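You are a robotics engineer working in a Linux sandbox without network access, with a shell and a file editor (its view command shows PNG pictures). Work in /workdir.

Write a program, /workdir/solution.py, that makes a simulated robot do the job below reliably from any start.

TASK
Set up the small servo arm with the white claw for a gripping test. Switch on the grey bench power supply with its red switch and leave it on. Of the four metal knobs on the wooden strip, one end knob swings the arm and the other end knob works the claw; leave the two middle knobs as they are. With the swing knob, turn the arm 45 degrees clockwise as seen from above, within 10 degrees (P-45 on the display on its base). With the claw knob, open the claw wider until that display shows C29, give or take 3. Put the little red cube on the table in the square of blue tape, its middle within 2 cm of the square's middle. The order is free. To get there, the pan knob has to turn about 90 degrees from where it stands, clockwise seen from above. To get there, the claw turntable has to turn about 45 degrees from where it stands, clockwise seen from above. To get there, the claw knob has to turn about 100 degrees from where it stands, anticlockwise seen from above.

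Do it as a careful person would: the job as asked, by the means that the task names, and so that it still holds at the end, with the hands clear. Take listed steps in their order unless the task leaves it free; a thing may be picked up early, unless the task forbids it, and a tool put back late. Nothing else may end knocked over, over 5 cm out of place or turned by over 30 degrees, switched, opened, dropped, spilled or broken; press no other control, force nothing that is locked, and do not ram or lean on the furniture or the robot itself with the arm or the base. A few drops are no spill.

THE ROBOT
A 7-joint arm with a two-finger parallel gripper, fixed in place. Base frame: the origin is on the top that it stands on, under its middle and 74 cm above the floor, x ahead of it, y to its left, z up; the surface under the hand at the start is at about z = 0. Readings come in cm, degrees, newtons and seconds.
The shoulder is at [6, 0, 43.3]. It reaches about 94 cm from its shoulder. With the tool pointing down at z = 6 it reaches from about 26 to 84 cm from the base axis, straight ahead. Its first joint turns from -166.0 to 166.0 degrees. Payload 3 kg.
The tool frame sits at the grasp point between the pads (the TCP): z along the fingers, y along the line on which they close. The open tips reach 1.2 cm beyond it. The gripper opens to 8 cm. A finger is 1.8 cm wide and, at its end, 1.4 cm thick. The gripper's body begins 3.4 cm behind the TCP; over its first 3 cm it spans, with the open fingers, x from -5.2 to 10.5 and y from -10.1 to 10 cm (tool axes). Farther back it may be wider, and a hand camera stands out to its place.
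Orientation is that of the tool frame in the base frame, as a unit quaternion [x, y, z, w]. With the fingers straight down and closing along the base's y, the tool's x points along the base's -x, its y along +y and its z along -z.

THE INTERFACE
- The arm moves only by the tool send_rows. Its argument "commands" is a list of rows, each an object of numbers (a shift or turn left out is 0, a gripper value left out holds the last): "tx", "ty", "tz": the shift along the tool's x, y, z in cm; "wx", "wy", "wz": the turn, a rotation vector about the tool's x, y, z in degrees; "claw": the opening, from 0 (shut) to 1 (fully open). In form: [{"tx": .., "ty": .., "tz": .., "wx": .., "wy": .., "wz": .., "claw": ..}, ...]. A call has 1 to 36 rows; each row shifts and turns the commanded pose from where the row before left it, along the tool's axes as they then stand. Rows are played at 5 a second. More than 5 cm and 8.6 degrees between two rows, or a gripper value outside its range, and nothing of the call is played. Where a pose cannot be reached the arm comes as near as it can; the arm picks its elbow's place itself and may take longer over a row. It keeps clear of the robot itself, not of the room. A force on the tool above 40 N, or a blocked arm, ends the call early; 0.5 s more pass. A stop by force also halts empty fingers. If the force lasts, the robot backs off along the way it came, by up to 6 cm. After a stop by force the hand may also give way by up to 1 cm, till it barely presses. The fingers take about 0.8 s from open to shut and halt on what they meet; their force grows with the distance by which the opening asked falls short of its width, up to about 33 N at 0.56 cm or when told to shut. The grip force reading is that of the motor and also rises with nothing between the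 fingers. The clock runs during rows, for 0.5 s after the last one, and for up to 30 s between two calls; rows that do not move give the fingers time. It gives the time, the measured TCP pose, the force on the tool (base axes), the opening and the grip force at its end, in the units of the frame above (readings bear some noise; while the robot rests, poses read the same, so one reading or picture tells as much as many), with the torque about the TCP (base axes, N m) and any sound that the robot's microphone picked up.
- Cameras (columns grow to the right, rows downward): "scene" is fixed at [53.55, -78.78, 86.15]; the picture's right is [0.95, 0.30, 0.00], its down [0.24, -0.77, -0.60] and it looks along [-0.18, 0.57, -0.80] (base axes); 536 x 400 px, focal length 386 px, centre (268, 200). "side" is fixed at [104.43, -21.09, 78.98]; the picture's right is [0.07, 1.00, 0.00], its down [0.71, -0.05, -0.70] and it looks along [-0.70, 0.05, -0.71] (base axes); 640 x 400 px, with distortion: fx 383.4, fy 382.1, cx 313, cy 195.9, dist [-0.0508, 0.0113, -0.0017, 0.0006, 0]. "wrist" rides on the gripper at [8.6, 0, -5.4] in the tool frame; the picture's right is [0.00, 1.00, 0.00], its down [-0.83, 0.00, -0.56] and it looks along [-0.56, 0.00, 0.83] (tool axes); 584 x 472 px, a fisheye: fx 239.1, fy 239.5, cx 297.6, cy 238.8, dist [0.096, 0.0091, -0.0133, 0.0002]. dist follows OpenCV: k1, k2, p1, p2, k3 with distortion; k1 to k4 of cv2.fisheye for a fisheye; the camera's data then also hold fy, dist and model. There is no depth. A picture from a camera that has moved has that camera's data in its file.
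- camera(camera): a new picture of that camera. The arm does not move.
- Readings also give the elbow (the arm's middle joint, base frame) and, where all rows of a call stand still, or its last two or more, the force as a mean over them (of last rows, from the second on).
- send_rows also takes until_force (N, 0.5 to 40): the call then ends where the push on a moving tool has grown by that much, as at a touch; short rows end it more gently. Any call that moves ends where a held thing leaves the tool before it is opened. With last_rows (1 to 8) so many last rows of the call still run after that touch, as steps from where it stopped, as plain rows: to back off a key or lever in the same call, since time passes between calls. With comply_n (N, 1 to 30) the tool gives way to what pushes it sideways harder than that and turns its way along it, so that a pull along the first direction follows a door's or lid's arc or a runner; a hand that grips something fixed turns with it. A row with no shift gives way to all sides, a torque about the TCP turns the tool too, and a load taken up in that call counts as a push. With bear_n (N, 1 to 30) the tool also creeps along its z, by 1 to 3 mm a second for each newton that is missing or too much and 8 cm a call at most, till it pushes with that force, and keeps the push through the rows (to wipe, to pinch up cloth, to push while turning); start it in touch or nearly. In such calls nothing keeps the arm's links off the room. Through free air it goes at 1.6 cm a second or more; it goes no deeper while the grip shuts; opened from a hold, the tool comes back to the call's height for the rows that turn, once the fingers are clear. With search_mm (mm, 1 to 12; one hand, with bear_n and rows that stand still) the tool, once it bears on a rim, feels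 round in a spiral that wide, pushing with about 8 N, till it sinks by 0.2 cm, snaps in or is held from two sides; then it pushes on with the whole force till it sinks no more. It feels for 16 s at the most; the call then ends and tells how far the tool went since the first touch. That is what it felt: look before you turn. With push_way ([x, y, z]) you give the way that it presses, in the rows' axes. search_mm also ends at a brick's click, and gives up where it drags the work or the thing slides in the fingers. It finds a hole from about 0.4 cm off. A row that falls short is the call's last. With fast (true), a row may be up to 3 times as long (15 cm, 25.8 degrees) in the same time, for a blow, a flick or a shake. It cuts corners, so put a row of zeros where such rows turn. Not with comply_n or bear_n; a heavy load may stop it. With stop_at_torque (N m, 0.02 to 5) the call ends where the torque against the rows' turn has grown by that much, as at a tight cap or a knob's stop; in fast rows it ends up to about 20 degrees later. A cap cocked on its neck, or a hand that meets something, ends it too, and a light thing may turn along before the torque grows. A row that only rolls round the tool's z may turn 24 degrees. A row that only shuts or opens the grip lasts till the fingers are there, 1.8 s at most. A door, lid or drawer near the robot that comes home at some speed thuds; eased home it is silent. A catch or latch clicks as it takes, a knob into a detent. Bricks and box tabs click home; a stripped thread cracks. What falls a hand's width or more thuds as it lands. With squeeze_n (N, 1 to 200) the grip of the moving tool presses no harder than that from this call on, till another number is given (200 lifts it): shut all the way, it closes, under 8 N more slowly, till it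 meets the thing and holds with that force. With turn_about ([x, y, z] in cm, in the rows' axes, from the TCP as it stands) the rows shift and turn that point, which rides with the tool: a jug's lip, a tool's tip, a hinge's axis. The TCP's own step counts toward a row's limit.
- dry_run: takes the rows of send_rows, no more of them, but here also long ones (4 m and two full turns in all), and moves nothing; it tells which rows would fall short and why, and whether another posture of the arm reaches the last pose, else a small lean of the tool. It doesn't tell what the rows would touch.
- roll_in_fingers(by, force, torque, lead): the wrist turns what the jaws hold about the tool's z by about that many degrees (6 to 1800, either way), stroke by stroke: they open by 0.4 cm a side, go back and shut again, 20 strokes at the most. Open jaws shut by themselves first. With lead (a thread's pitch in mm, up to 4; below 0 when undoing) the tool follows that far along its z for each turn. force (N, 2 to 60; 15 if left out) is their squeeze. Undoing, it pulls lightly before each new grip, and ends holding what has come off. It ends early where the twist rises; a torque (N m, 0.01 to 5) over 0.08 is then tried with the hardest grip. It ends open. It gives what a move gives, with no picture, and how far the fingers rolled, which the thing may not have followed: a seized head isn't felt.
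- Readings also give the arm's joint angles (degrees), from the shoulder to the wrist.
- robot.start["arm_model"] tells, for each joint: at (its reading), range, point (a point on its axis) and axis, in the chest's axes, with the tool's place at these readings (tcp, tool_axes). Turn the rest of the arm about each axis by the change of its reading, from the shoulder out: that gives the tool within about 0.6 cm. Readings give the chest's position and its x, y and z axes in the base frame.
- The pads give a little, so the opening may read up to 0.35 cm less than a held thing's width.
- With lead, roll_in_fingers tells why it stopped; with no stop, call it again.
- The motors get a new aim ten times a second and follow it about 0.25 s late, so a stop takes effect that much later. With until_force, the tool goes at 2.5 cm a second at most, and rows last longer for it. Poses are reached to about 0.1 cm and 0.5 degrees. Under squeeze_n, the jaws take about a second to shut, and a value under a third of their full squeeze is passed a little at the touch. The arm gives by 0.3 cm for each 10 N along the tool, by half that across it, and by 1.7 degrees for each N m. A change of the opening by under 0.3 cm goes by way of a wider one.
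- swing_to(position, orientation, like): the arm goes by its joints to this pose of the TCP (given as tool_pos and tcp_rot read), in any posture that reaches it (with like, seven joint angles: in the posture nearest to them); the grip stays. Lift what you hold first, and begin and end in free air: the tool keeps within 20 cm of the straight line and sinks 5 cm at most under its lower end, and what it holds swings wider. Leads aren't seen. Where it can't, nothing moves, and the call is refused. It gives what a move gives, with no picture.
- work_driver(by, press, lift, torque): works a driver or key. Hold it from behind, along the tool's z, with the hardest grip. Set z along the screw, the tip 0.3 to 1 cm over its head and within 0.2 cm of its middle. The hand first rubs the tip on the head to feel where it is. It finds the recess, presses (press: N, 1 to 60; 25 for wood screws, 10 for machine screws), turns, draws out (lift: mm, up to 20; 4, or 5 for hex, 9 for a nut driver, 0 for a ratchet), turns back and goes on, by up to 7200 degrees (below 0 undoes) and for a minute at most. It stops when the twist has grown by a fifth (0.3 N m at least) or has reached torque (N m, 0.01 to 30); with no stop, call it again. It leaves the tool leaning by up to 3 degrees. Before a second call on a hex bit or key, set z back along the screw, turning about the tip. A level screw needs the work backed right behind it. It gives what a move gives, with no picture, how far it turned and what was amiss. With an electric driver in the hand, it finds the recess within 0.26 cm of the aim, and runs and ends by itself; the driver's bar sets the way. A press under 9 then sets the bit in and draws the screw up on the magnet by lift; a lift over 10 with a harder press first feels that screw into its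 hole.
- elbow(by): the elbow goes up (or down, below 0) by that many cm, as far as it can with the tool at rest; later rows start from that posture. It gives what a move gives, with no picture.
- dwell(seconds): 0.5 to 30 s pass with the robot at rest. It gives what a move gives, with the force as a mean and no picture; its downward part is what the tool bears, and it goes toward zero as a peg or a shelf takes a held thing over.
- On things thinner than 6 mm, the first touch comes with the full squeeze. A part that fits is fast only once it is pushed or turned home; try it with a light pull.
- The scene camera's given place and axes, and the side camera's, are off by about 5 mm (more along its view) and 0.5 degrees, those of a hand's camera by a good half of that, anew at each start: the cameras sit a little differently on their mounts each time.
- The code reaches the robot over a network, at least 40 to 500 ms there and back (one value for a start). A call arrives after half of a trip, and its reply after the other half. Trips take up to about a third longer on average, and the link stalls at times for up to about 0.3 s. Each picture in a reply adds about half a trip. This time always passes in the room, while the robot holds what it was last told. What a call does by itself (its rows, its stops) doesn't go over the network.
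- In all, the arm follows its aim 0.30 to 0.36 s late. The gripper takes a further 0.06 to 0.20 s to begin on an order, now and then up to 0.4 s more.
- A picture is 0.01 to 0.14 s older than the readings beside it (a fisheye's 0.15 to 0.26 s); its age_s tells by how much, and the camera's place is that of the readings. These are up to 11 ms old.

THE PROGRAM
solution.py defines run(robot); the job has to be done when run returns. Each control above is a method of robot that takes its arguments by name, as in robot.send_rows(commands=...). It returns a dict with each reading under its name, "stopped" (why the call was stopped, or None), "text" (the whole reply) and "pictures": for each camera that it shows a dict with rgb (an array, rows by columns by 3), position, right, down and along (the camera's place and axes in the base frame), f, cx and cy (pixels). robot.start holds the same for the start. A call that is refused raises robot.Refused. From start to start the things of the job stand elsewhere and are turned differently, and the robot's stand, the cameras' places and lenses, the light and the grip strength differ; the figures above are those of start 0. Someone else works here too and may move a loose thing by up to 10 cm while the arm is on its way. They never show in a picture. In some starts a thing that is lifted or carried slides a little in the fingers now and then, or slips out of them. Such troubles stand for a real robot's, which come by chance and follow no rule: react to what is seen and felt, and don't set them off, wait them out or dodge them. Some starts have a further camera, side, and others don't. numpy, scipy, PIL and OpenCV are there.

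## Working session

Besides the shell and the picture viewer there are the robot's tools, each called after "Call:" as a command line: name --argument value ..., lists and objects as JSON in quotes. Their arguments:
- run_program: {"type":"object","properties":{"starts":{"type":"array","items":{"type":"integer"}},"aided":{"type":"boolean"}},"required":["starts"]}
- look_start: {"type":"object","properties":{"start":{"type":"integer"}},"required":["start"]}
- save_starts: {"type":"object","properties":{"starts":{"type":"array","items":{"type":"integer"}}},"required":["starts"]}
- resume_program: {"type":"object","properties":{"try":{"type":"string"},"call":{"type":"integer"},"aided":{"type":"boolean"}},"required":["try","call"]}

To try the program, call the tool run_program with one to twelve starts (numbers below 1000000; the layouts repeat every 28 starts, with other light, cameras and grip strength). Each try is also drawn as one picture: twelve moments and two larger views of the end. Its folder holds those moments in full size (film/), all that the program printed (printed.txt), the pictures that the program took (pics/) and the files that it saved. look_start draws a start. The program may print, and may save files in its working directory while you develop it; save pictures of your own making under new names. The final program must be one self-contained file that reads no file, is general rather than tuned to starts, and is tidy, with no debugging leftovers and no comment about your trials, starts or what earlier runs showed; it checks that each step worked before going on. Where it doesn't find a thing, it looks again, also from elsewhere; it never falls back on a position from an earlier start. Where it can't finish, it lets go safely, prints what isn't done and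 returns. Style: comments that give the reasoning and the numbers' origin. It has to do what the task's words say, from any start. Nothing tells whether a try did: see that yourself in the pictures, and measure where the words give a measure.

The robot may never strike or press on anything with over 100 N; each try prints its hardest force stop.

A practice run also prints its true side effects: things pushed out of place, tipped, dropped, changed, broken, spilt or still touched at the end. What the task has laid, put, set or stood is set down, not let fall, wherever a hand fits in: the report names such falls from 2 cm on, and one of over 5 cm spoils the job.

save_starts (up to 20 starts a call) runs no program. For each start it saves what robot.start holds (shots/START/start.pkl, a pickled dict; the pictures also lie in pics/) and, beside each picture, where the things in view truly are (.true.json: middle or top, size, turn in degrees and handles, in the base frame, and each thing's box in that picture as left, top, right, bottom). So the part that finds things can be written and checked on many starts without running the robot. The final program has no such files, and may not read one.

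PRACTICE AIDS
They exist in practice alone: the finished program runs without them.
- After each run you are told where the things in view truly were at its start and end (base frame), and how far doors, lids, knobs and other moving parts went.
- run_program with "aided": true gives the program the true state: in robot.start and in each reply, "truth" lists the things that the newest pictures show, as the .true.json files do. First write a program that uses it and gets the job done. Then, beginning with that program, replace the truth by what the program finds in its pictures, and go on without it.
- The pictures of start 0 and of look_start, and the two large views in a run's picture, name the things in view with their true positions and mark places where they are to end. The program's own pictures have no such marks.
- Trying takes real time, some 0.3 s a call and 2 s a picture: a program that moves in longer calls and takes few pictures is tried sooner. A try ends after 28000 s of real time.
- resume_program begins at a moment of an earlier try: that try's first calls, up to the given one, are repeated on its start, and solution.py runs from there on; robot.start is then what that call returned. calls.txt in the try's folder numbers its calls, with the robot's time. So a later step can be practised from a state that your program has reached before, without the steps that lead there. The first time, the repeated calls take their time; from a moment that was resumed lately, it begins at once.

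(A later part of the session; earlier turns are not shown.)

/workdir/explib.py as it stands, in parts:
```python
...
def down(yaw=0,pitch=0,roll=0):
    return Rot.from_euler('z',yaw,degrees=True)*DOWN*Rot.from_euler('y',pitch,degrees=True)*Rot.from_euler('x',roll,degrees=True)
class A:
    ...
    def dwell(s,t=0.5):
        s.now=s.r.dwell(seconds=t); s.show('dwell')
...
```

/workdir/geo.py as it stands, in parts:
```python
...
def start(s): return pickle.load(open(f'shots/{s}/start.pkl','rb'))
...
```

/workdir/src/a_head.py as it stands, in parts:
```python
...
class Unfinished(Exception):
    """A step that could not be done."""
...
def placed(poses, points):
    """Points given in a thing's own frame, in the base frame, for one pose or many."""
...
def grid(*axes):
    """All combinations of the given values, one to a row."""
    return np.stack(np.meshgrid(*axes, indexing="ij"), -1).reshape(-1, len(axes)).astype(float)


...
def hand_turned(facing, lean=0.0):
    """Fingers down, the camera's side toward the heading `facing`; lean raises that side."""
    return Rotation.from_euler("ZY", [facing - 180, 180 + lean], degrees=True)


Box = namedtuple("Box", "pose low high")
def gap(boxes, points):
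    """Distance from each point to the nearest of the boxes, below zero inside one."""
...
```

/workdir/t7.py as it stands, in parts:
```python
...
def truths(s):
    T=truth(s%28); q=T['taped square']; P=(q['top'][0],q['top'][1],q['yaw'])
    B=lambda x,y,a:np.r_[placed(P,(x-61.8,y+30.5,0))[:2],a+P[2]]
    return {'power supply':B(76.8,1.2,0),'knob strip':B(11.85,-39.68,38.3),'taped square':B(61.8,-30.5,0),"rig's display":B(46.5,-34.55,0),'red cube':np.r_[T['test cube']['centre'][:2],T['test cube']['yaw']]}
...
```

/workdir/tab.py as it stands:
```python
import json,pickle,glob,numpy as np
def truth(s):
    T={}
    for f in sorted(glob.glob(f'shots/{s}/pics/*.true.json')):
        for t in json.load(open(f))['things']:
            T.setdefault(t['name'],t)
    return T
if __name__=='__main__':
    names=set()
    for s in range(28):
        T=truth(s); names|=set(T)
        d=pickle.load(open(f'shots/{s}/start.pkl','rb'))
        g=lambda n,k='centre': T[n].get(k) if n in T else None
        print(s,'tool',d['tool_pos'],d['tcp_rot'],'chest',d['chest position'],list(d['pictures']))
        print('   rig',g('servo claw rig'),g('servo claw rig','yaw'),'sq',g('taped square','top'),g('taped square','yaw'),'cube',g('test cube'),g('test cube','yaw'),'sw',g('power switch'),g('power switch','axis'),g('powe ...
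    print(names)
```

View /workdir/start0/pics/000_scene.png

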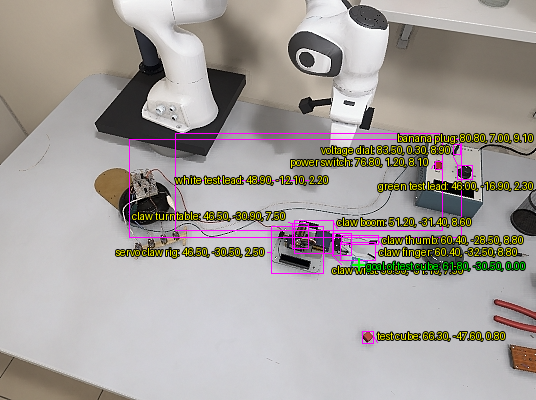

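View /workdir/start0/pics/000_side.png

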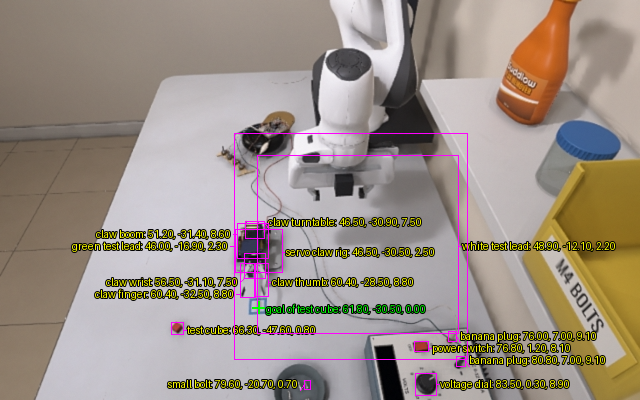

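```bash
cd /workdir; cat solution.py | head -80; ls runs runs/00*; python3 t7.py SQUARE CUBE
```

```text
import numpy as np, cv2, pickle, time
from scipy.spatial.transform import Rotation as Rot
np.set_printoptions(suppress=True)
DOWN=Rot.from_quat([0,1,0,0])
def down(yaw=0,pitch=0,roll=0):
    return Rot.from_euler('z',yaw,degrees=True)*DOWN*Rot.from_euler('y',pitch,degrees=True)*Rot.from_euler('x',roll,degrees=True)
class A:
    def __init__(s,robot):
        s.r=robot; s.now=robot.start; s.sync()
    def sync(s): s.cp,s.cr=s.pos,s.rot
    def swing(s,p,R,like):
        s.now=s.r.swing_to(position=list(map(float,p)),orientation=list(map(float,R.as_quat())),like=list(map(float,like))); s.cp,s.cr=np.array(p,float),R; s.show('swing')
    def dwell(s,t=0.5):
        s.now=s.r.dwell(seconds=t); s.show('dwell')
    pos=property(lambda s:np.array(s.now['tool_pos']))
    rot=property(lambda s:Rot.from_quat(s.now['tcp_rot']))
    def show(s,tag):
        n=s.now
        print(tag,n['t'],n['tool_pos'],np.round((s.rot*DOWN.inv()).as_euler('zyx',degrees=True),2),n['joint angles'],n['ft_force'],n['ft_torque'],n['width'],n['grasp_force'],n['stopped'],n.get('sound'))
    def go(s,p,R=None,claw=None,step=4.0,**kw):
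        p=np.array(p,float); R=s.cr if R is None else R
        p0,R0=s.cp,s.cr
        w=(R0.inv()*R).as_rotvec(degrees=True)
        n=int(max(1,np.ceil(np.linalg.norm(p-p0)/step),np.ceil(np.linalg.norm(w)/8)))
        rows=[];Rc=R0
        for i in range(n):
            t=Rc.inv().apply((p-p0)/n)
            row=dict(zip(['tx','ty','tz','wx','wy','wz'],map(float,[*t,*(w/n)])))
            if claw is not None: row['claw']=claw
            rows.append(row); Rc=Rc*Rot.from_rotvec(w/n,degrees=True)
        for i in range(0,n,36):
            s.now=s.r.send_rows(commands=rows[i:i+36],**kw)
        s.cp,s.cr=p,R
        if s.now['stopped']: s.sync()
        s.show('go %s'%np.round(p,2))
        return s.now
    def pic(s,name,cam='wrist'):
        if cam=='wrist': s.dwell()
        r=s.r.camera(camera=cam)
        c=dict(r['pictures'][cam]); c['tool_pos']=s.now['tool_pos']; c['tcp_rot']=s.now['tcp_rot']; c['width']=s.now['width']
        pickle.dump(c,open(name+'.pkl','wb'))
        print('   ',{t['name']:t.get('now',(t.get('centre'),t.get('yaw'))) for t in r.get('truth',[]) if t['name'] in ('power switch','pan knob','claw knob','claw turntable','claw thumb','knob board','roll knob','tilt knob')})
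        return r
class Chain:
    def __init__(s,start):
        m=start['arm_model']; o=np.array(start['chest position']); 
        s.q0=np.array(m['at']); s.rng=np.array(m['range']); s.pts=np.array(m['point'])+o; s.ax=np.array(m['axis']); s.ax/=np.linalg.norm(s.ax,axis=1,keepdims=True)
        s.tcp=np.array(m['tcp'])+o; s.R0=Rot.from_matrix(np.array(m['tool_axes']).T)
    def fk(s,q):
        Rs=Rot.from_rotvec(s.ax*np.radians(q-s.q0)[:,None]).as_matrix()
        R=np.eye(3); t=np.zeros(3); P=[];A=[]
        for i in range(7):
            P.append(R@s.pts[i]+t); A.append(R@s.ax[i])
            t=t+R@(s.pts[i]-Rs[i]@s.pts[i]); R=R@Rs[i]
        return R@s.tcp+t, Rot.from_matrix(R)*s.R0, np.array(P), np.array(A)
    def jac(s,q,p,R):
        pp,RR,P,A=s.fk(q)
        J=np.r_[np.cross(A,pp-P).T/30,A.T]
        e=np.r_[(p-pp)/30,(R*RR.inv()).as_rotvec()]
        return J,e
    def ik(s,p,R,q):
        q=np.array(q,float)
        for it in range(60):
            J,e=s.jac(q,p,R)
            if np.linalg.norm(e)<1e-3: return q
            d=np.degrees(J.T@np.linalg.solve(J@J.T+1e-3*np.eye(6),e))
            q=np.clip(q+d*min(1,15/np.abs(d).max()),s.rng[:,0]+2,s.rng[:,1]-2)
        return None
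    def family(s,p,R,q,n=25):
        q=s.ik(p,R,q)
        if q is None: return []
        out=[q]
        for sg in (1,-1):
            c=q;prev=None
            for i in range(n):
                v=np.linalg.svd(s.jac(c,p,R)[0])[2][-1]
                v=v*(sg*np.sign(v[2]) if prev is None else np.sign(v@prev)); prev=v
                c=s.ik(p,R,c+8*v)
                if c is None: break
                out=out+[c] if sg>0 else [c]+out
runs:
003_start1
004_start1
005_start1

runs/003_start1:
calls.txt
film
film.png
k0.pkl
k1.pkl
k2.pkl
k3.pkl
k4.pkl
k5.pkl
k5s.pkl
k5t.pkl
k6.pkl
p0.pkl
pics
printed.txt
r0.pkl
r1.pkl
r2.pkl
solution.py

runs/004_start1:
calls.txt
d0.pkl
d1.pkl
film
film.png
k0.pkl
k1.pkl
k1t.pkl
k2.pkl
k3.pkl
k3t.pkl
k4.pkl
k4t.pkl
k5.pkl
k6.pkl
p1.pkl
p2.pkl
p2t.pkl
p3.pkl
p4.pkl
p5.pkl
p6.pkl
pics
printed.txt
solution.py

runs/005_start1:
calls.txt
d0.pkl
d1.pkl
d1s.pkl
d1t.pkl
d2.pkl
d2t.pkl
film
film.png
k1.pkl
k2.pkl
k2t.pkl
k3.pkl
k3t.pkl
k4.pkl
pics
printed.txt
r0.pkl
r1.pkl
solution.py
 0 taped   | sc 0.81 e0.2    1                   | wr 0.95 e0.2    0                   | si 0.54 e0.7    1                   0.4s
 0 red cu  | sc 0.47 e0.6  -10 F0.47 [78.  9.]   | wr 0.49 e0.7   27 F0.61 [90.  6.]   | si 0.45 e1.2   36 F0.64 [74.  4.]   0.5s
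 1 taped   | sc 0.97 e1.0    1                   | wr       -                          | si       -                          0.3s
 1 red cu  | sc 0.62 e1.0   -4 F0.72 [73.  3.]   | wr       -                          | si 0.53 e1.5   31 F0.31 [78. 15.]   0.4s
 2 taped   | sc 0.73 e0.5    2                   | wr 0.47 e0.2    1                   | si       -                          0.2s
 2 red cu  | sc 0.65 e0.5  -20 F0.51 [66. 12.]   | wr 0.39 e0.3  -17 F0.44 [84.  4.]   | si       -        F0.35 [75.  2.]   0.4s
 3 taped   | sc 0.86 e1.1    2                   | wr       -                          | si 0.76 e0.7   -0                   0.2s
 3 red cu  | sc 0.59 e1.4  -18 F0.66 [69.  2.]   | wr 0.44 e0.3  -42 F0.42 [88.  0.]   | si 0.49 e1.0  -14 F0.68 [75.  7.]   0.3s
 4 taped   | sc 0.93 e0.9   -1                   | wr       -                          | si       -                          0.3s
 4 red cu  | sc 0.51 e1.1   33 F0.69 [74.  7.]   | wr 0.42 e0.6    4                   | si 0.39 e0.8   -8 F0.42 [81.  7.]   0.4s
 5 taped   | sc 0.42 e1.0    7                   | wr       -                          | si 0.64 e0.4    3                   0.2s
 5 red cu  | sc 0.55 e1.5  -22 F0.66 [71.  2.]   | wr       -                          | si 0.60 e0.7  -36 F0.44 [78. 14.]   0.3s
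 6 taped   | sc 0.92 e0.5   -3                   | wr       -                          | si 0.72 e0.4    0                   0.3s
 6 red cu  | sc 0.52 e0.8   36 F0.62 [-7. 63.]   | wr       -        F0.44 [ 1. 78.]   | si 0.64 e0.3  -24 F0.37 [-13.  72.] 0.4s
 7 taped   | sc 0.85 e0.8    0                   | wr       -                          | si 0.36 e1.2    7                   0.2s
 7 red cu  | sc 0.53 e1.2  -10 F0.69 [73.  5.]   | wr 0.22 e0.3  -26                   | si 0.57 e1.3  -38 F0.35 [78. 13.]   0.4s
 8 taped   | sc 0.49 e0.8    3                   | wr       -                          | si 0.85 e0.3    3                   0.3s
 8 red cu  | sc 0.57 e1.5   44 F0.41 [85. 10.]   | wr       -                          | si 0.52 e0.2    0 F0.76 [76.  4.]   0.3s
 9 taped   | sc 0.41 e1.1    3                   | wr       -                          | si 0.81 e0.9   -2                   0.3s
 9 red cu  | sc 0.45 e0.4  -34 F0.48 [73.  8.]   | wr 0.29 e1.1   18                   | si 0.54 e1.9   42 F0.34 [85. 16.]   0.4s
10 taped   | sc 0.79 e0.6   -3                   | wr 0.29 e0.5    1                   | si       -                          0.3s
10 red cu  | sc 0.47 e0.7    4 F0.67 [75.  7.]   | wr 0.37 e1.1  -34 F0.37 [92. -1.]   | si 0.43 e1.4   41 F0.39 [84.  9.]   0.4s
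11 taped   | sc 0.68 e0.7   -1                   | wr 0.28 e0.1    3                   | si 0.52 e0.2    0                   0.3s
11 red cu  | sc 0.46 e1.1   41 F0.67 [73.  4.]   | wr 0.34 e0.7   40 F0.35 [89.  0.]   | si 0.43 e0.7  -44 F0.45 [75.  9.]   0.4s
12 taped   | sc 0.36 e0.7    2                   | wr 0.62 e0.3   -0                   | si       -                          0.3s
12 red cu  | sc 0.34 e1.0   -9 F0.56 [76.  6.]   | wr 0.31 e0.9   35 F0.47 [87.  4.]   | si 0.47 e0.5   38 F0.44 [83.  8.]   0.4s
13 taped   | sc 0.59 e1.2   -1                   | wr       -                          | si 0.80 e0.7   -1                   0.3s
13 red cu  | sc 0.50 e1.0   17 F0.53 [71.  5.]   | wr 0.52 e0.3   43 F0.26 [85. 12.]   | si 0.63 e0.6   45 F0.51 [66. 16.]   0.4s
14 taped   | sc 0.91 e0.6    1                   | wr       -                          | si       -                          0.2s
14 red cu  | sc 0.52 e0.4  -15 F0.60 [74.  8.]   | wr       -        F0.27 [93. -0.]   | si 0.36 e1.1  -37                   0.4s
15 taped   | sc 0.50 e0.5   -0                   | wr       -                          | si 0.27 e0.3    2                   0.2s
15 red cu  | sc 0.35 e0.4   11 F0.71 [71.  6.]   | wr 0.42 e0.6   10                   | si 0.36 e1.2   18 F0.62 [ 91. -36.] 0.3s
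16 taped   | sc 0.92 e1.1    1                   | wr       -                          | si       -                          0.3s
16 red cu  | sc 0.50 e0.9   -4 F0.67 [75.  9.]   | wr       -                          | si 0.46 e1.0  -23                   0.3s
17 taped   | sc 0.60 e0.9    3                   | wr       -                          | si 0.52 e0.2    1                   0.2s
17 red cu  | sc 0.43 e1.3   12 F0.60 [70.  8.]   | wr 0.31 e0.9   -1                   | si 0.28 e0.6  -11 F0.34 [74.  1.]   0.3s
18 taped   | sc 0.56 e0.6    0                   | wr 0.29 e0.4   -3                   | si 0.35 e1.2   -0                   0.2s
18 red cu  | sc 0.39 e0.8    3 F0.56 [75.  7.]   | wr       -        F0.39 [90.  5.]   | si 0.52 e1.1   43 F0.33 [ 94. -35.] 0.4s
19 taped   | sc 0.81 e0.9    0                   | wr       -                          | si       -                          0.2s
19 red cu  | sc 0.46 e1.1  -33 F0.61 [73.  6.]   | wr       -                          | si 0.27 e0.3   -2 F0.42 [80.  2.]   0.4s
20 taped   | sc 0.90 e1.3   -3                   | wr 0.42 e0.0    3                   | si       -                          0.3s
20 red cu  | sc 0.66 e1.6  -18 F0.60 [70. 12.]   | wr 0.39 e0.4  -34 F0.43 [92.  4.]   | si 0.44 e1.2   38                   0.4s
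21 taped   | sc       -                          | wr 0.39 e0.0   -3                   | si 0.66 e0.5    1                   0.3s
21 red cu  | sc       -        F0.62 [29. 62.]   | wr       -        F0.58 [-0. 75.]   | si 0.54 e0.9   34 F0.56 [-8. 62.]   0.4s
22 taped   | sc 0.91 e0.7    1                   | wr       -                          | si 0.58 e0.1    0                   0.2s
22 red cu  | sc 0.59 e0.4   34 F0.69 [71.  4.]   | wr 0.40 e0.7   38                   | si 0.50 e0.2   -6 F0.62 [80.  5.]   0.4s
23 taped   | sc 0.44 e1.4   -1                   | wr 0.52 e0.2    1                   | si 0.37 e0.2    3                   0.3s
23 red cu  | sc 0.52 e1.4   -8 F0.51 [66.  9.]   | wr 0.33 e0.6  -43 F0.43 [85.  2.]   | si 0.48 e0.4  -27 F0.30 [78. 14.]   0.4s
24 taped   | sc 0.42 e0.8   -3                   | wr 0.23 e0.1   -2                   | si 0.85 e0.4    0                   0.2s
24 red cu  | sc 0.55 e0.7   30 F0.41 [-9. 72.]   | wr 0.30 e0.7  -38 F0.57 [-0. 74.]   | si 0.58 e0.5    4 F0.58 [-9. 59.]   0.4s
25 taped   | sc 0.85 e0.1    1                   | wr       -                          | si       -                          0.2s
25 red cu  | sc 0.50 e0.3   -4 F0.71 [75.  5.]   | wr 0.35 e1.0   26                   | si 0.30 e0.7   -8 F0.32 [80.  1.]   0.4s
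26 taped   | sc 0.49 e0.9   -1                   | wr       -                          | si 0.43 e1.3    1                   0.3s
26 red cu  | sc 0.52 e1.3   45 F0.27 [73. 21.]   | wr 0.45 e0.8   43 F0.50 [84. 10.]   | si 0.50 e1.5  -24 F0.45 [64.  7.]   0.4s
27 taped   | sc 0.46 e1.5    0                   | wr 0.21 e0.9   -3                   | si       -                          0.3s
27 red cu  | sc 0.46 e1.8    6 F0.58 [72.  7.]   | wr 0.39 e0.3   16 F0.25 [ 96. -31.] | si 0.62 e1.1   23 F0.24 [74. 25.]   0.4s
```

```bash
cd /workdir; fc-list 2>/dev/null | head; find / -iname "*.ttf" -o -iname "*.otf" 2>/dev/null | grep -v proc | head; python3 - <<'E'
from geo import *
import numpy as np
np.set_printoptions(suppress=True,precision=1,linewidth=200)
d=start(0); print(d['arm_model']); print(d.keys()); print(d['text'][:1500])
for s in range(28):
    d=start(s); o=''
    for k in ('scene','side'):
        if k in d['pictures']:
            c=d['pictures'][k]; p=np.array(c['position']); a=np.array(c['along']); o+=f' {k} {p} -> {(p-a*p[2]/a[2])[:2]}'
    print(s,np.array(d['tool_pos']),np.array(d['tcp_rot']),o)
import PIL,scipy,cv2; print(PIL.__version__,scipy.__version__,cv2.__version__,np.__version__)
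E
cat runs/005_start1/calls.txt | tail -30 | cut -c1-220
```

```text
{'at': [-62.14, 8.84, 45.68, 144.23, -12.59, 30.13, -5.88], 'range': [[-164.0, 164.0], [-99.0, 99.0], [-164.0, 164.0], [6.0, 174.0], [-164.0, 164.0], [-33.0, 179.0], [-209.0, 119.0]], 'point': [[6.0, 0.0, 0.0], [6.0, 0.0, 0.0], [8.27, -4.3, 31.23], [16.15, -6.57, 30.34], [42.09, -11.03, 1.19], [42.09, -11.03, 1.19], [50.85, -11.93, -9.5]], 'axis': [[0.0, 0.0, 1.0], [0.8841, 0.4673, 0.0], [0.0718, -0.1359, 0.9881], [0.2873, 0.9515, 0.11], [0.5, -0.051, -0.8645], [0.1022, 0.9948, 0.0004], [0.0009, 0.0003, -1.0]], 'slides': [False, False, False, False, False, False, False], 'tcp': [50.86, -11.93, -19.5], 'tool_axes': [[-1.0, -0.0002, -0.0009], [-0.0002, 1.0, 0.0003], [0.0009, 0.0003, -1.0]]}
dict_keys(['stopped', 'text', 't', 'tool_pos', 'tcp_rot', 'ft_force', 'ft_torque', 'width', 'grasp_force', 'joint angles', 'elbow', 'chest position', 'chest axes', 'pictures', 'arm_model'])
t: 0.0
tool_pos: [50.87, -11.94, 23.79]
tcp_rot: [0.0, 1.0, 0.0, 0.0]
ft_force: [-0.2, 0.2, 0.0]
ft_torque: [0.02, 0.0, 0.01]
width: 8.02
grasp_force: 0.0
joint angles: [-62.1, 8.8, 45.7, 144.2, -12.6, 30.1, -5.9]
elbow: [16.13, -6.48, 73.73]
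chest position: [-0.01, -0.01, 43.29]
chest axes: [[1.0, 0.0, 0.0], [0.0, 1.0, 0.0], [0.0, 0.0, 1.0]]
0 [ 50.9 -11.9  23.8] [0. 1. 0. 0.]  scene [ 53.5 -78.8  86.2] -> [ 34.6 -17.8] side [104.4 -21.1  79. ] -> [ 27.2 -15.6]
1 [ 32.6 -36.6  24.9] [0. 1. 0. 0.]  scene [107.2 -16.4  74.4] -> [ 38.5 -11.4] side [  71.8 -119.6   80.9] -> [27.8 -0.5]
2 [40.4 -7.5 26.6] [0. 1. 0. 0.]  scene [106.4 -59.6  52.4] -> [ 35.8 -11. ] side [ 34.9  -6.1 113.8] -> [ 28.  -20.4]
3 [40.6  6.1 31.9] [0. 1. 0. 0.]  scene [118.5  -3.6  54.2] -> [ 23.5 -18.3] side [ 90.8 -50.5  82.1] -> [31.5 -6. ]
4 [ 29.6 -38.4  32.1] [0. 1. 0. 0.]  scene [ 96.9 -51.9  74.5] -> [40.4 -8.1] side [ 24.4 -69.   93.7] -> [27.5 -5.9]
5 [ 32.3 -38.8  25.3] [0. 1. 0. 0.]  scene [113.6  -7.2  64.3] -> [ 27.6 -17.3] side [ 69.6 -87.   64.4] -> [31.1 -4.6]
6 [-0.1 33.6 23.5] [0. 1. 0. 0.]  scene [41.3 97.7 64.8] -> [ 4.4 17. ] side [92.5 24.9 64.8] -> [ 1.9 18.1]
7 [ 38.4 -29.6  31. ] [0. 1. 0. 0.]  scene [102.5 -33.1  77.2] -> [31.1 -8.7] side [  45.7 -119.8   91.1] -> [27.2  2.4]
8 [ 22.  -43.9  27.7] [0. 1. 0. 0.]  scene [  6.2 -78.7  83. ] -> [28.6 -3.9] side [ 87.5 -37.3  90.7] -> [ 41.5 -10.2]
9 [ 23.2 -38.6  24. ] [0. 1. 0. 0.]  scene [125.7 -68.8  88.5] -> [30.3 -7.5] side [ 20.9 -95.8  65.2] -> [25.   1.3]
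10 [40.5  6.7 24.8] [0. 1. 0. 0.]  scene [ 85.9 -53.4  84.2] -> [ 37.9 -10.8] side [ 18.4 -70.4  92.2] -> [27.8 -5.9]
11 [40.8  4.9 29.7] [0. 1. 0. 0.]  scene [105.9 -19.8  75.6] -> [ 27.  -11.1] side [ 97.8 -91.2  97.4] -> [33.6 -8. ]
12 [47.6 -9.2 30.1] [0. 1. 0. 0.]  scene [ 76.8 -50.2  92.1] -> [ 38.1 -12. ] side [ 15.7 -69.4  92.2] -> [28.1 -6.7]
13 [ 30.5 -37.7  30.7] [0. 1. 0. 0.]  scene [ 95.5 -77.3 106.7] -> [27.1 -7.2] side [ 99.7 -67.3  45.4] -> [19.6  2.4]
14 [39.6  5.9 24.8] [0. 1. 0. 0.]  scene [100.3 -57.5  66.7] -> [30.5 -3.9] side [  76.8 -134.4   40.1] -> [12.7 37.8]
15 [ 20.6 -46.2  28.5] [0. 1. 0. 0.]  scene [ 80.1 -41.5  90.9] -> [ 41.6 -13.4] side [ 52.   10.1 104.7] -> [ 17.5 -40.4]
16 [ 24.  -42.2  23.8] [0. 1. 0. 0.]  scene [ 95.  -54.8  74.5] -> [40.7 -8.3] side [  37.6 -139.6   48.9] -> [24.4 33.2]
17 [  8.7 -41.4  28.1] [0. 1. 0. 0.]  scene [ 83.9 -55.2  81.2] -> [ 36.7 -10.7] side [ 36.2  -0.8 110.8] -> [ 32.4 -17.1]
18 [47.6 -9.3 24.1] [0. 1. 0. 0.]  scene [ 84.4 -57.6  82.9] -> [ 40.2 -12.9] side [  18.6 -101.5   51.5] -> [31.8  8.3]
19 [ 18.5 -44.9  27.1] [0. 1. 0. 0.]  scene [102.8 -45.5  72.8] -> [32.7 -6.4] side [ 38.1  -5.6 111.5] -> [ 37.8 -20. ]
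20 [48.3 -4.7 21.6] [0. 1. 0. 0.]  scene [111.8 -51.1  52.2] -> [25.8 -1.7] side [  28.1 -106.8   37.4] -> [23.8 30.7]
21 [ 4.5 40.8 26. ] [0. 1. 0. 0.]  scene [105.   30.6  32.9] -> [-46.2  13.5] side [47.  96.1 64.2] -> [ 7.4 24.6]
22 [ 30.1 -38.1  31.4] [0. 1. 0. 0.]  scene [115.1 -21.6  61.9] -> [23.3 -6.8] side [ 32.5 -52.  104.1] -> [29.4 -7.5]
23 [40.9 -3.2 25.1] [0. 1. 0. 0.]  scene [104.7 -57.2  64.3] -> [ 37.9 -13.1] side [  14.  -129.9   81.2] -> [31.   4.5]
24 [ 4.8 40.8 28.1] [0. 1. 0. 0.]  scene [ 92.1 -14.7 110.7] -> [ 5.4 26.8] side [ 42.  105.4  49.5] -> [ 6.1 22. ]
25 [ 20.8 -42.6  21.7] [0. 1. 0. 0.]  scene [ 96.2 -43.5  80.5] -> [39.8 -8.3] side [ 37.3  -1.1 110.8] -> [ 53.5 -26.6]
26 [ 45.4 -26.   25. ] [0. 1. 0. 0.]  scene [ 64.8 -96.9  41.7] -> [20.   8.8] side [128.9 -61.5  81.6] -> [26.8 -9.3]
27 [ 52.9 -18.4  24.3] [0. 1. 0. 0.]  scene [107.  -34.4  70.8] -> [34.9 -9.3] side [  90.3 -125.1   50. ] -> [24.4  6.7]
12.3.0 1.16.1 4.12.0 2.3.5
64 70.0 s send_rows
65 71.0 s dwell
66 71.1 s camera
67 71.2 s camera
68 73.0 s send_rows
69 74.6 s send_rows
70 75.7 s dwell
71 75.7 s camera
72 79.1 s send_rows
73 80.4 s send_rows
74 81.5 s dwell
75 81.6 s camera
76 84.4 s send_rows
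77 87.9 s send_rows
78 89.6 s send_rows
79 90.7 s dwell
80 90.8 s camera
81 90.9 s camera
82 91.0 s camera
83 92.0 s send_rows
84 93.1 s dwell
85 93.1 s camera
86 93.3 s camera
87 94.6 s send_rows
88 96.6 s send_rows
89 97.6 s dwell
90 97.7 s camera
91 100.1 s send_rows
92 101.2 s dwell
93 101.2 s camera
```

```bash
cd /workdir; cat > src/d_arm.py <<'E'

# ---------------------------------------------------------------------------------- the arm

# The hand in the tool frame: its body, the box on its back and the camera on its bracket.
HAND_PARTS = [((-3.2, -10.2, -10), (3.2, 10.2, -3.4)),
              ((-5.2, -3, -8), (-3, 3, -3.4)),
              ((3, -2, -8), (10.7, 2, -3.4))]
FULLY_OPEN = 8.0
# Nothing between the things of the job stands higher than 13; the hand crosses 3 above that.
THINGS_TOP = 13.0
TRAVEL_HEIGHT = 16.0
ROLL_JOINT = np.eye(7)[6]

# A pose of the hand, and how much it is disliked (in degrees of joint travel).
Stance = namedtuple("Stance", "position facing lean dislike")


def hand_points(opening, spacing=1.5):
    """Points that fill the hand and its fingers, in the tool frame."""
    fingers = [((-0.9, side * opening / 2, -3.4), (0.9, side * (opening / 2 + 1.4), 1.2))
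               for side in (1, -1)]
    return np.vstack([grid(*[np.linspace(a, b, int(np.ceil(abs(b - a) / spacing)) + 1)
                             for a, b in zip(low, high)]) for low, high in HAND_PARTS + fingers])


def hand_gap(boxes, opening, positions, rotations):
    """The least distance between the hand and the boxes, for each of some poses."""
    points = hand_points(opening) @ np.swapaxes(rotations.as_matrix(), -1, -2)
    return gap(boxes, points + np.asarray(positions, float)[..., None, :]).min(-1)


class Chain:
    """The arm's kinematics, for many postures (rows of seven joint angles) at once."""

    def __init__(self, start):
        model = {name: np.array(value, float) for name, value in start["arm_model"].items()}
        chest, axes = np.array(start["chest position"]), np.array(start["chest axes"])
        self.zero, (self.low, self.high) = model["at"], model["range"].T
        self.points, self.tcp = model["point"] @ axes + chest, model["tcp"] @ axes + chest
        self.axes = model["axis"] @ axes / np.linalg.norm(model["axis"], axis=1, keepdims=True)
        self.tool = Rotation.from_matrix((model["tool_axes"] @ axes).T).as_matrix()

    def forward(self, postures):
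        """The TCP, the tool's axes as columns, and each joint's point and axis."""
        turn, shift, points, axes = np.tile(np.eye(3), (len(postures), 1, 1)), 0, [], []
        for point, axis, angles in zip(self.points, self.axes, (postures - self.zero).T):
            points.append(turn @ point + shift)
            axes.append(turn @ axis)
            turn = turn @ Rotation.from_rotvec(np.outer(angles, axis), degrees=True).as_matrix()
            shift = points[-1] - turn @ point
        return turn @ self.tcp + shift, turn @ self.tool, np.stack(points, 1), np.stack(axes, 1)

    def solve(self, positions, rotations, postures):
        """Damped least squares from the given postures; also tells which of them got there."""
        lever = 30.0  # So many cm weigh as much as a radian.
        for _ in range(50):
            tcp, tool, points, axes = self.forward(postures)
            turn = Rotation.from_matrix(rotations @ np.swapaxes(tool, 1, 2)).as_rotvec()
            error = np.c_[(positions - tcp) / lever, turn]
            effects = np.concatenate([np.cross(axes, tcp[:, None] - points) / lever, axes], 2)
            square = np.swapaxes(effects, 1, 2) @ effects + 1e-3 * np.eye(6)
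            step = np.degrees(effects @ np.linalg.solve(square, error[..., None]))[..., 0]
            step /= np.maximum(np.abs(step).max(1, keepdims=True) / 20, 1)
            postures = np.clip(postures + step, self.low + 6, self.high - 6)
        return postures, np.linalg.norm(error, axis=1) < 2e-3

    def margin(self, postures):
        """How far the joint that is nearest to an end of its range is from there."""
        return np.minimum(postures - self.low, self.high - postures).min(1)

    def clearance(self, postures, room):
        """How far the arm and hand stay from the room's boxes, and the height of the lowest part.

        The links are rows of balls. The forearm's axis passes beside the elbow, and a housing
        for the wrist lies along one side of it.
        """
        tcp, tool, points, axes = self.forward(postures)
        shoulder, upper, elbow, wrist = np.swapaxes(points, 0, 1)[1:5]
        hinge, forearm, sideways = np.swapaxes(axes, 0, 1)[3:6]
        bend, fingers = wrist - 28.4 * forearm, tool[..., 2]
        links = [(shoulder, upper, 7), (elbow - 5 * hinge, elbow + 5 * hinge, 6),
                 (elbow, bend, 6.5), (bend, wrist, 6),
                 (wrist - 18 * forearm - 6 * sideways, wrist - 8 * sideways, 5),
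                 (tcp - 10 * fingers, tcp - 25.5 * fingers, 5)]
        balls = [(np.linspace(a, b, 6, axis=1), radius) for a, b, radius in links]
        balls.append((tcp[:, None] + hand_points(FULLY_OPEN, 11) @ np.swapaxes(tool, 1, 2), 0))
        lowest = np.min([middles[..., 2].min(1) - radius for middles, radius in balls], axis=0)
        if not room:
            return np.full(len(postures), np.inf), lowest
        return np.min([gap(room, middles).min(1) - radius for middles, radius in balls], 0), lowest


class Arm:
    """Moves the hand: by its joints from place to place, and in straight lines near things."""

    def __init__(self, robot):
        self.robot, self.chain = robot, Chain(robot.start)
        self.room = []
        self.random = np.random.default_rng(0)
        self.note(robot.start)

    def note(self, reply):
        self.position = np.array(reply["tool_pos"], float)
        self.rotation = Rotation.from_quat(reply["tcp_rot"])
        self.posture = np.array(reply["joint angles"], float)
        self.opening = reply["width"]
        self.stopped = reply["stopped"]

    def rest(self):
        """Wait out the arm's lag and the hand camera's, 0.36 s and 0.26 s at the most."""
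        self.note(self.robot.dwell(seconds=0.6))

    def set_fingers(self, opening, force=20):
        rows = [{"claw": opening / FULLY_OPEN}, {}, {}]
        self.note(self.robot.send_rows(commands=rows, squeeze_n=force))

    def feel(self, position, rotation=None, force=8, step=2.0, **options):
        """Go straight toward a pose, `step` cm a row; returns whether the move ended early."""
        rotation = self.rotation if rotation is None else rotation
        shift = np.asarray(position, float) - self.position
        turn = (self.rotation.inv() * rotation).as_rotvec(degrees=True)
        count = int(max(np.linalg.norm(shift) / step, np.linalg.norm(turn) / 6)) + 1
        shares = np.arange(count)[:, None] / count
        on_the_way = self.rotation * Rotation.from_rotvec(shares * turn, degrees=True)
        rows = [dict(zip(("tx", "ty", "tz", "wx", "wy", "wz"), np.r_[along, turn / count].tolist()))
                for along in on_the_way.inv().apply(shift / count)]
        for first in range(0, count, 36):
            self.note(self.robot.send_rows(commands=rows[first:first + 36], until_force=force,
                                           **options))
            if self.stopped:
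                return True
        return False

    def move(self, position, rotation=None, **options):
        """Go straight to a pose through what should be free air."""
        if self.feel(position, rotation, **options):
            raise Unfinished(f"the hand was stopped on its way ({self.stopped})")

    def settle(self, position, rotation):
        """Friction leaves the hand up to 3 mm off its aim; small further moves take that out."""
        for _ in range(4):
            if np.linalg.norm(position - self.position) < 0.07:
                return
            self.move(position, rotation)

    def rise(self):
        if self.position[2] < TRAVEL_HEIGHT - 0.5:
            self.move([*self.position[:2], TRAVEL_HEIGHT], force=20)

    def ranked(self, stances, roll=0.0):
        """The stances that can be reached, each with its best posture, the best first.

        A good posture is near the present one and away from the room and the joints' ends, also
        after the hand has rolled by `roll`.
        """
        if not stances:
            return []
        seeds = self.posture + self.random.normal(0, 45, (48, 7)) * np.linspace(0, 1.5, 48)[:, None]
        which = np.repeat(np.arange(len(stances)), len(seeds))
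        positions, facings, leans, dislikes = (np.array(field)[which] for field in zip(*stances))
        seeds = np.clip(np.tile(seeds, (len(stances), 1)), self.chain.low, self.chain.high)
        postures, reached = self.chain.solve(positions, hand_turned(facings, leans).as_matrix(), seeds)
        margin = np.minimum(self.chain.margin(postures),
                            self.chain.margin(postures + roll * ROLL_JOINT))
        clearance, _ = self.chain.clearance(postures, self.room)
        costs = (dislikes + 0.2 * np.abs(postures - self.posture) @ (1 - 0.7 * ROLL_JOINT)
                 + 3 * np.maximum(25 - margin, 0) + 15 * np.maximum(8 - clearance, 0))
        best = {}
        for index in np.argsort(costs):
            if reached[index] and margin[index] > 5 and clearance[index] > 1.5:
                best.setdefault(which[index], postures[index])
        return [(stances[number], posture) for number, posture in best.items()]

    def route(self, goal):
        """Postures that lead to `goal` clear of the room and above the things, or None.

        The direct way competes with ways by one random posture, where some joints move ahead of
        the others. From a tight place, a way has to do no more than come no nearer.
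        """
        start, tries, shares = self.posture, 300, np.linspace(0, 1, 13)[:, None, None]
        vias = start + (goal - start) * self.random.uniform(0, 1, (tries, 7))
        vias += self.random.normal(0, 15, (tries, 7)) * np.linspace(0, 1, tries)[:, None]
        vias[0] = (start + goal) / 2
        vias = np.clip(vias, self.chain.low + 5, self.chain.high - 5)
        ways = np.concatenate([start + (vias - start) * shares, vias + (goal - vias) * shares])
        clearance, lowest = (values.reshape(-1, tries) for values in
                             self.chain.clearance(ways.reshape(-1, 7), self.room))
        free = ((clearance.min(0) > min(clearance[0, 0] - 0.3, 1.5))
                & (lowest.min(0) > min(lowest[0, 0] - 0.3, THINGS_TOP)))
        costs = (np.linalg.norm(vias - start, axis=1) + np.linalg.norm(goal - vias, axis=1)
                 + 60 * np.maximum(6 - clearance, 0).mean(0))
        if not free.any():
            return None
        best = np.argmin(np.where(free, costs, np.inf))
        # Short legs keep the robot's own way from one posture to the next close to this one.
        legs = [(start, goal)] if best == 0 else [(start, vias[best]), (vias[best], goal)]
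        return np.vstack([np.linspace(a, b, int(np.abs(b - a)[:6].max() / 45) + 2)[1:]
                          for a, b in legs])

    def swing(self, posture):
        tcp, tool, _, _ = self.chain.forward(posture[None])
        try:
            self.note(self.robot.swing_to(position=tcp[0].tolist(), like=posture.tolist(),
                                          orientation=Rotation.from_matrix(tool[0]).as_quat().tolist()))
        except self.robot.Refused as refusal:
            raise Unfinished(f"a move was refused ({refusal})") from refusal
        if self.stopped:
            raise Unfinished(f"the arm was stopped on its way ({self.stopped})")

    def go(self, stances, roll=0.0):
        """Take the best of the stances, from above, and return it."""
        self.rise()
        for stance, posture in self.ranked(stances, roll)[:6]:
            rotation = hand_turned(stance.facing, stance.lean)
            above = np.r_[stance.position[:2], max(stance.position[2], TRAVEL_HEIGHT)]
            (goal,), (reached,) = self.chain.solve(above, rotation.as_matrix(), posture[None])
            route = self.route(goal) if reached else None
            if route is not None:
                for step in route:
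                    self.swing(step)
                if stance.position[2] < TRAVEL_HEIGHT:
                    self.move(stance.position, rotation)
                return stance
        raise Unfinished("the hand has no free way there")
E
python3 - <<'E'
import re
s=open('/workdir/src/a_head.py').read()
s=s.replace('''    return Rotation.from_euler("ZY", [facing - 180, 180 + lean], degrees=True)''','''    angles = np.stack(np.broadcast_arrays(facing, lean), -1) + (-180, 180)
    return Rotation.from_euler("ZY", angles, degrees=True)''')
open('/workdir/src/a_head.py','w').write(s)
E
cat > t8.py <<'E'
import sys,time
exec(''.join(open(f'src/{n}.py').read() for n in ['a_head','b_view','c_things','d_arm']))
from geo import start
import explib
from t7 import truths
np.set_printoptions(suppress=True,precision=1,linewidth=220)
print((hand_turned(-90,-15).inv()*explib.down(90,-15)).magnitude(), hand_turned(0,20).apply([1,0,0]))
class Fake:
    class Refused(Exception): pass
    def __init__(s,d): s.start=d; s.log=[]
    def swing_to(s,position,orientation,like):
        s.log.append(np.array(like)); return dict(tool_pos=position,tcp_rot=orientation,width=8,stopped=None,**{'joint angles':like})
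for s in range(28):
    d=start(s); r=Fake(d); a=Arm(r); sp=truths(s)['power supply']; t0=time.time()
    a.room=[Box(sp,(-30.5,-4,44),(200,50,48)),Box(sp,(-200,17.5,0),(200,50,200))]
    true=[Box(sp,(-28.8,-2.7,45),(200,50,47)),Box(sp,(-200,18,0),(200,50,200))]
    r.log=[a.posture]
    a.go([Stance(placed(sp,(-12,-22,20)),sp[2]-120+f,-10,abs(f)) for f in (0,-30,30)]); n=len(r.log)
    a.go([Stance(placed(sp,(0,-5.2,16)),sp[2]-90,-15,0)]); q=a.posture; n2=len(r.log)
    L=r.log; c=[a.chain.clearance(np.linspace(x,y,30),true)[0].min() for x,y in zip(L,L[1:])]
    print(s,'start %.1f'%a.chain.clearance(L[0][None],true)[0][0],np.array(c[:n-1]),np.array(c[n-1:]),q,'%.1fs'%(time.time()-t0))
E
python3 t8.py
```

```text
4.34457330024597e-16 [0.9 0.  0.3]
0 start 5.2 [ 5.2 12.2] [12.2  5.1] [-36.7  59.1  39.7  83.8 -24.5  50.4 -85.8] 0.4s
1 start 12.2 [11.7] [11.7  5.1] [-36.3  58.7  39.1  83.9 -23.6  50.2 -86.2] 0.3s
2 start 1.4 [1.4 9.9] [9.9 5.1] [-41.7  51.7  39.9  98.6 -23.2  43.4 -85.6] 0.3s
3 start 2.4 [2.3 9.7 8.9] [9.3 4.2] [-32.9  56.5  34.3  84.3 -17.8  49.1 -89.2] 0.3s
4 start 9.0 [9.] [11.8  5. ] [-36.1  58.6  38.8  83.9 -23.3  50.2 -86.4] 0.3s
5 start 12.2 [11.7] [11.7  5. ] [-36.   58.5  38.6  84.  -23.1  50.1 -86.5] 0.3s
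6 start -0.6 [-0.8 11.8] [12.3  5.1] [ 58.7  49.6  34.1  97.8 -15.9  41.  -84.8] 0.3s
7 start 9.5 [9.5] [11.6  5.1] [-36.7  59.1  39.7  83.8 -24.4  50.4 -85.8] 0.3s
8 start 12.2 [11.9] [11.9  5.1] [-36.3  58.8  39.1  83.9 -23.7  50.2 -86.2] 0.3s
9 start 12.2 [11.8] [11.8  5. ] [-36.1  58.6  38.7  84.  -23.2  50.1 -86.4] 0.3s
10 start 2.3 [2.3 9.1 8.7] [9.7 5.1] [-37.5  59.6  40.8  83.8 -25.8  50.7 -85.1] 0.3s
11 start 2.3 [2.2 9.6 9. ] [9.5 4.4] [-33.9  57.1  35.7  84.1 -19.5  49.4 -88.3] 0.3s
12 start 2.7 [ 2.7 12.2 12.2 12.2] [12.2  5. ] [-36.   58.5  38.6  84.  -23.1  50.1 -86.5] 0.3s
13 start 9.7 [9.7] [11.8  5.1] [-41.8  51.8  40.   98.6 -23.3  43.4 -85.5] 0.3s
14 start 3.1 [3.1 6.2 6.2] [9.6 5.1] [-36.6  59.   39.6  83.9 -24.2  50.4 -85.9] 0.3s
15 start 12.2 [11.7] [11.7  5.1] [-41.5  51.6  39.7  98.6 -22.8  43.3 -85.7] 0.3s
16 start 12.2 [11.8] [11.8  5. ] [-36.1  58.6  38.7  84.  -23.3  50.1 -86.4] 0.3s
17 start 8.1 [8.1] [11.8  5.1] [-42.2  52.   40.5  98.6 -23.9  43.6 -85.1] 0.3s
18 start 2.8 [2.8 9.4] [9.4 4.3] [-33.4  56.8  35.1  84.2 -18.7  49.2 -88.7] 0.3s
19 start 12.2 [11.6] [11.6  5.1] [-37.   59.2  40.   83.9 -24.8  50.5 -85.6] 0.3s
20 start -1.8 [-1.8  9.5] [9.5 4.5] [-33.9  57.1  35.7  84.2 -19.5  49.4 -88.3] 0.3s
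21 start -2.0 [-2.  11.6] [11.6  5.1] [ 59.3  49.3  33.4  97.9 -15.   40.9 -85.3] 0.3s
22 start 9.3 [9.3] [11.8  5.1] [-36.4  58.8  39.2  83.9 -23.8  50.3 -86.2] 0.3s
23 start -2.3 [-2.3  9.6] [9.6 4.9] [-40.1  50.6  37.9  98.8 -20.5  42.8 -87.1] 0.3s
24 start -1.7 [-1.7 11.6] [12.5  5.1] [ 59.4  49.3  33.3  97.8 -14.9  40.9 -85.4] 0.3s
25 start 12.2 [11.8] [11.8  4.9] [-35.7  58.3  38.3  84.  -22.6  50.  -86.7] 0.3s
26 start 12.2 [10.] [10.   5.1] [-42.1  52.   40.4  98.6 -23.7  43.6 -85.2] 0.3s
27 start 8.2 [8.2] [9.8 4.8] [-35.1  57.9  37.4  84.  -21.6  49.8 -87.3] 0.3s
```

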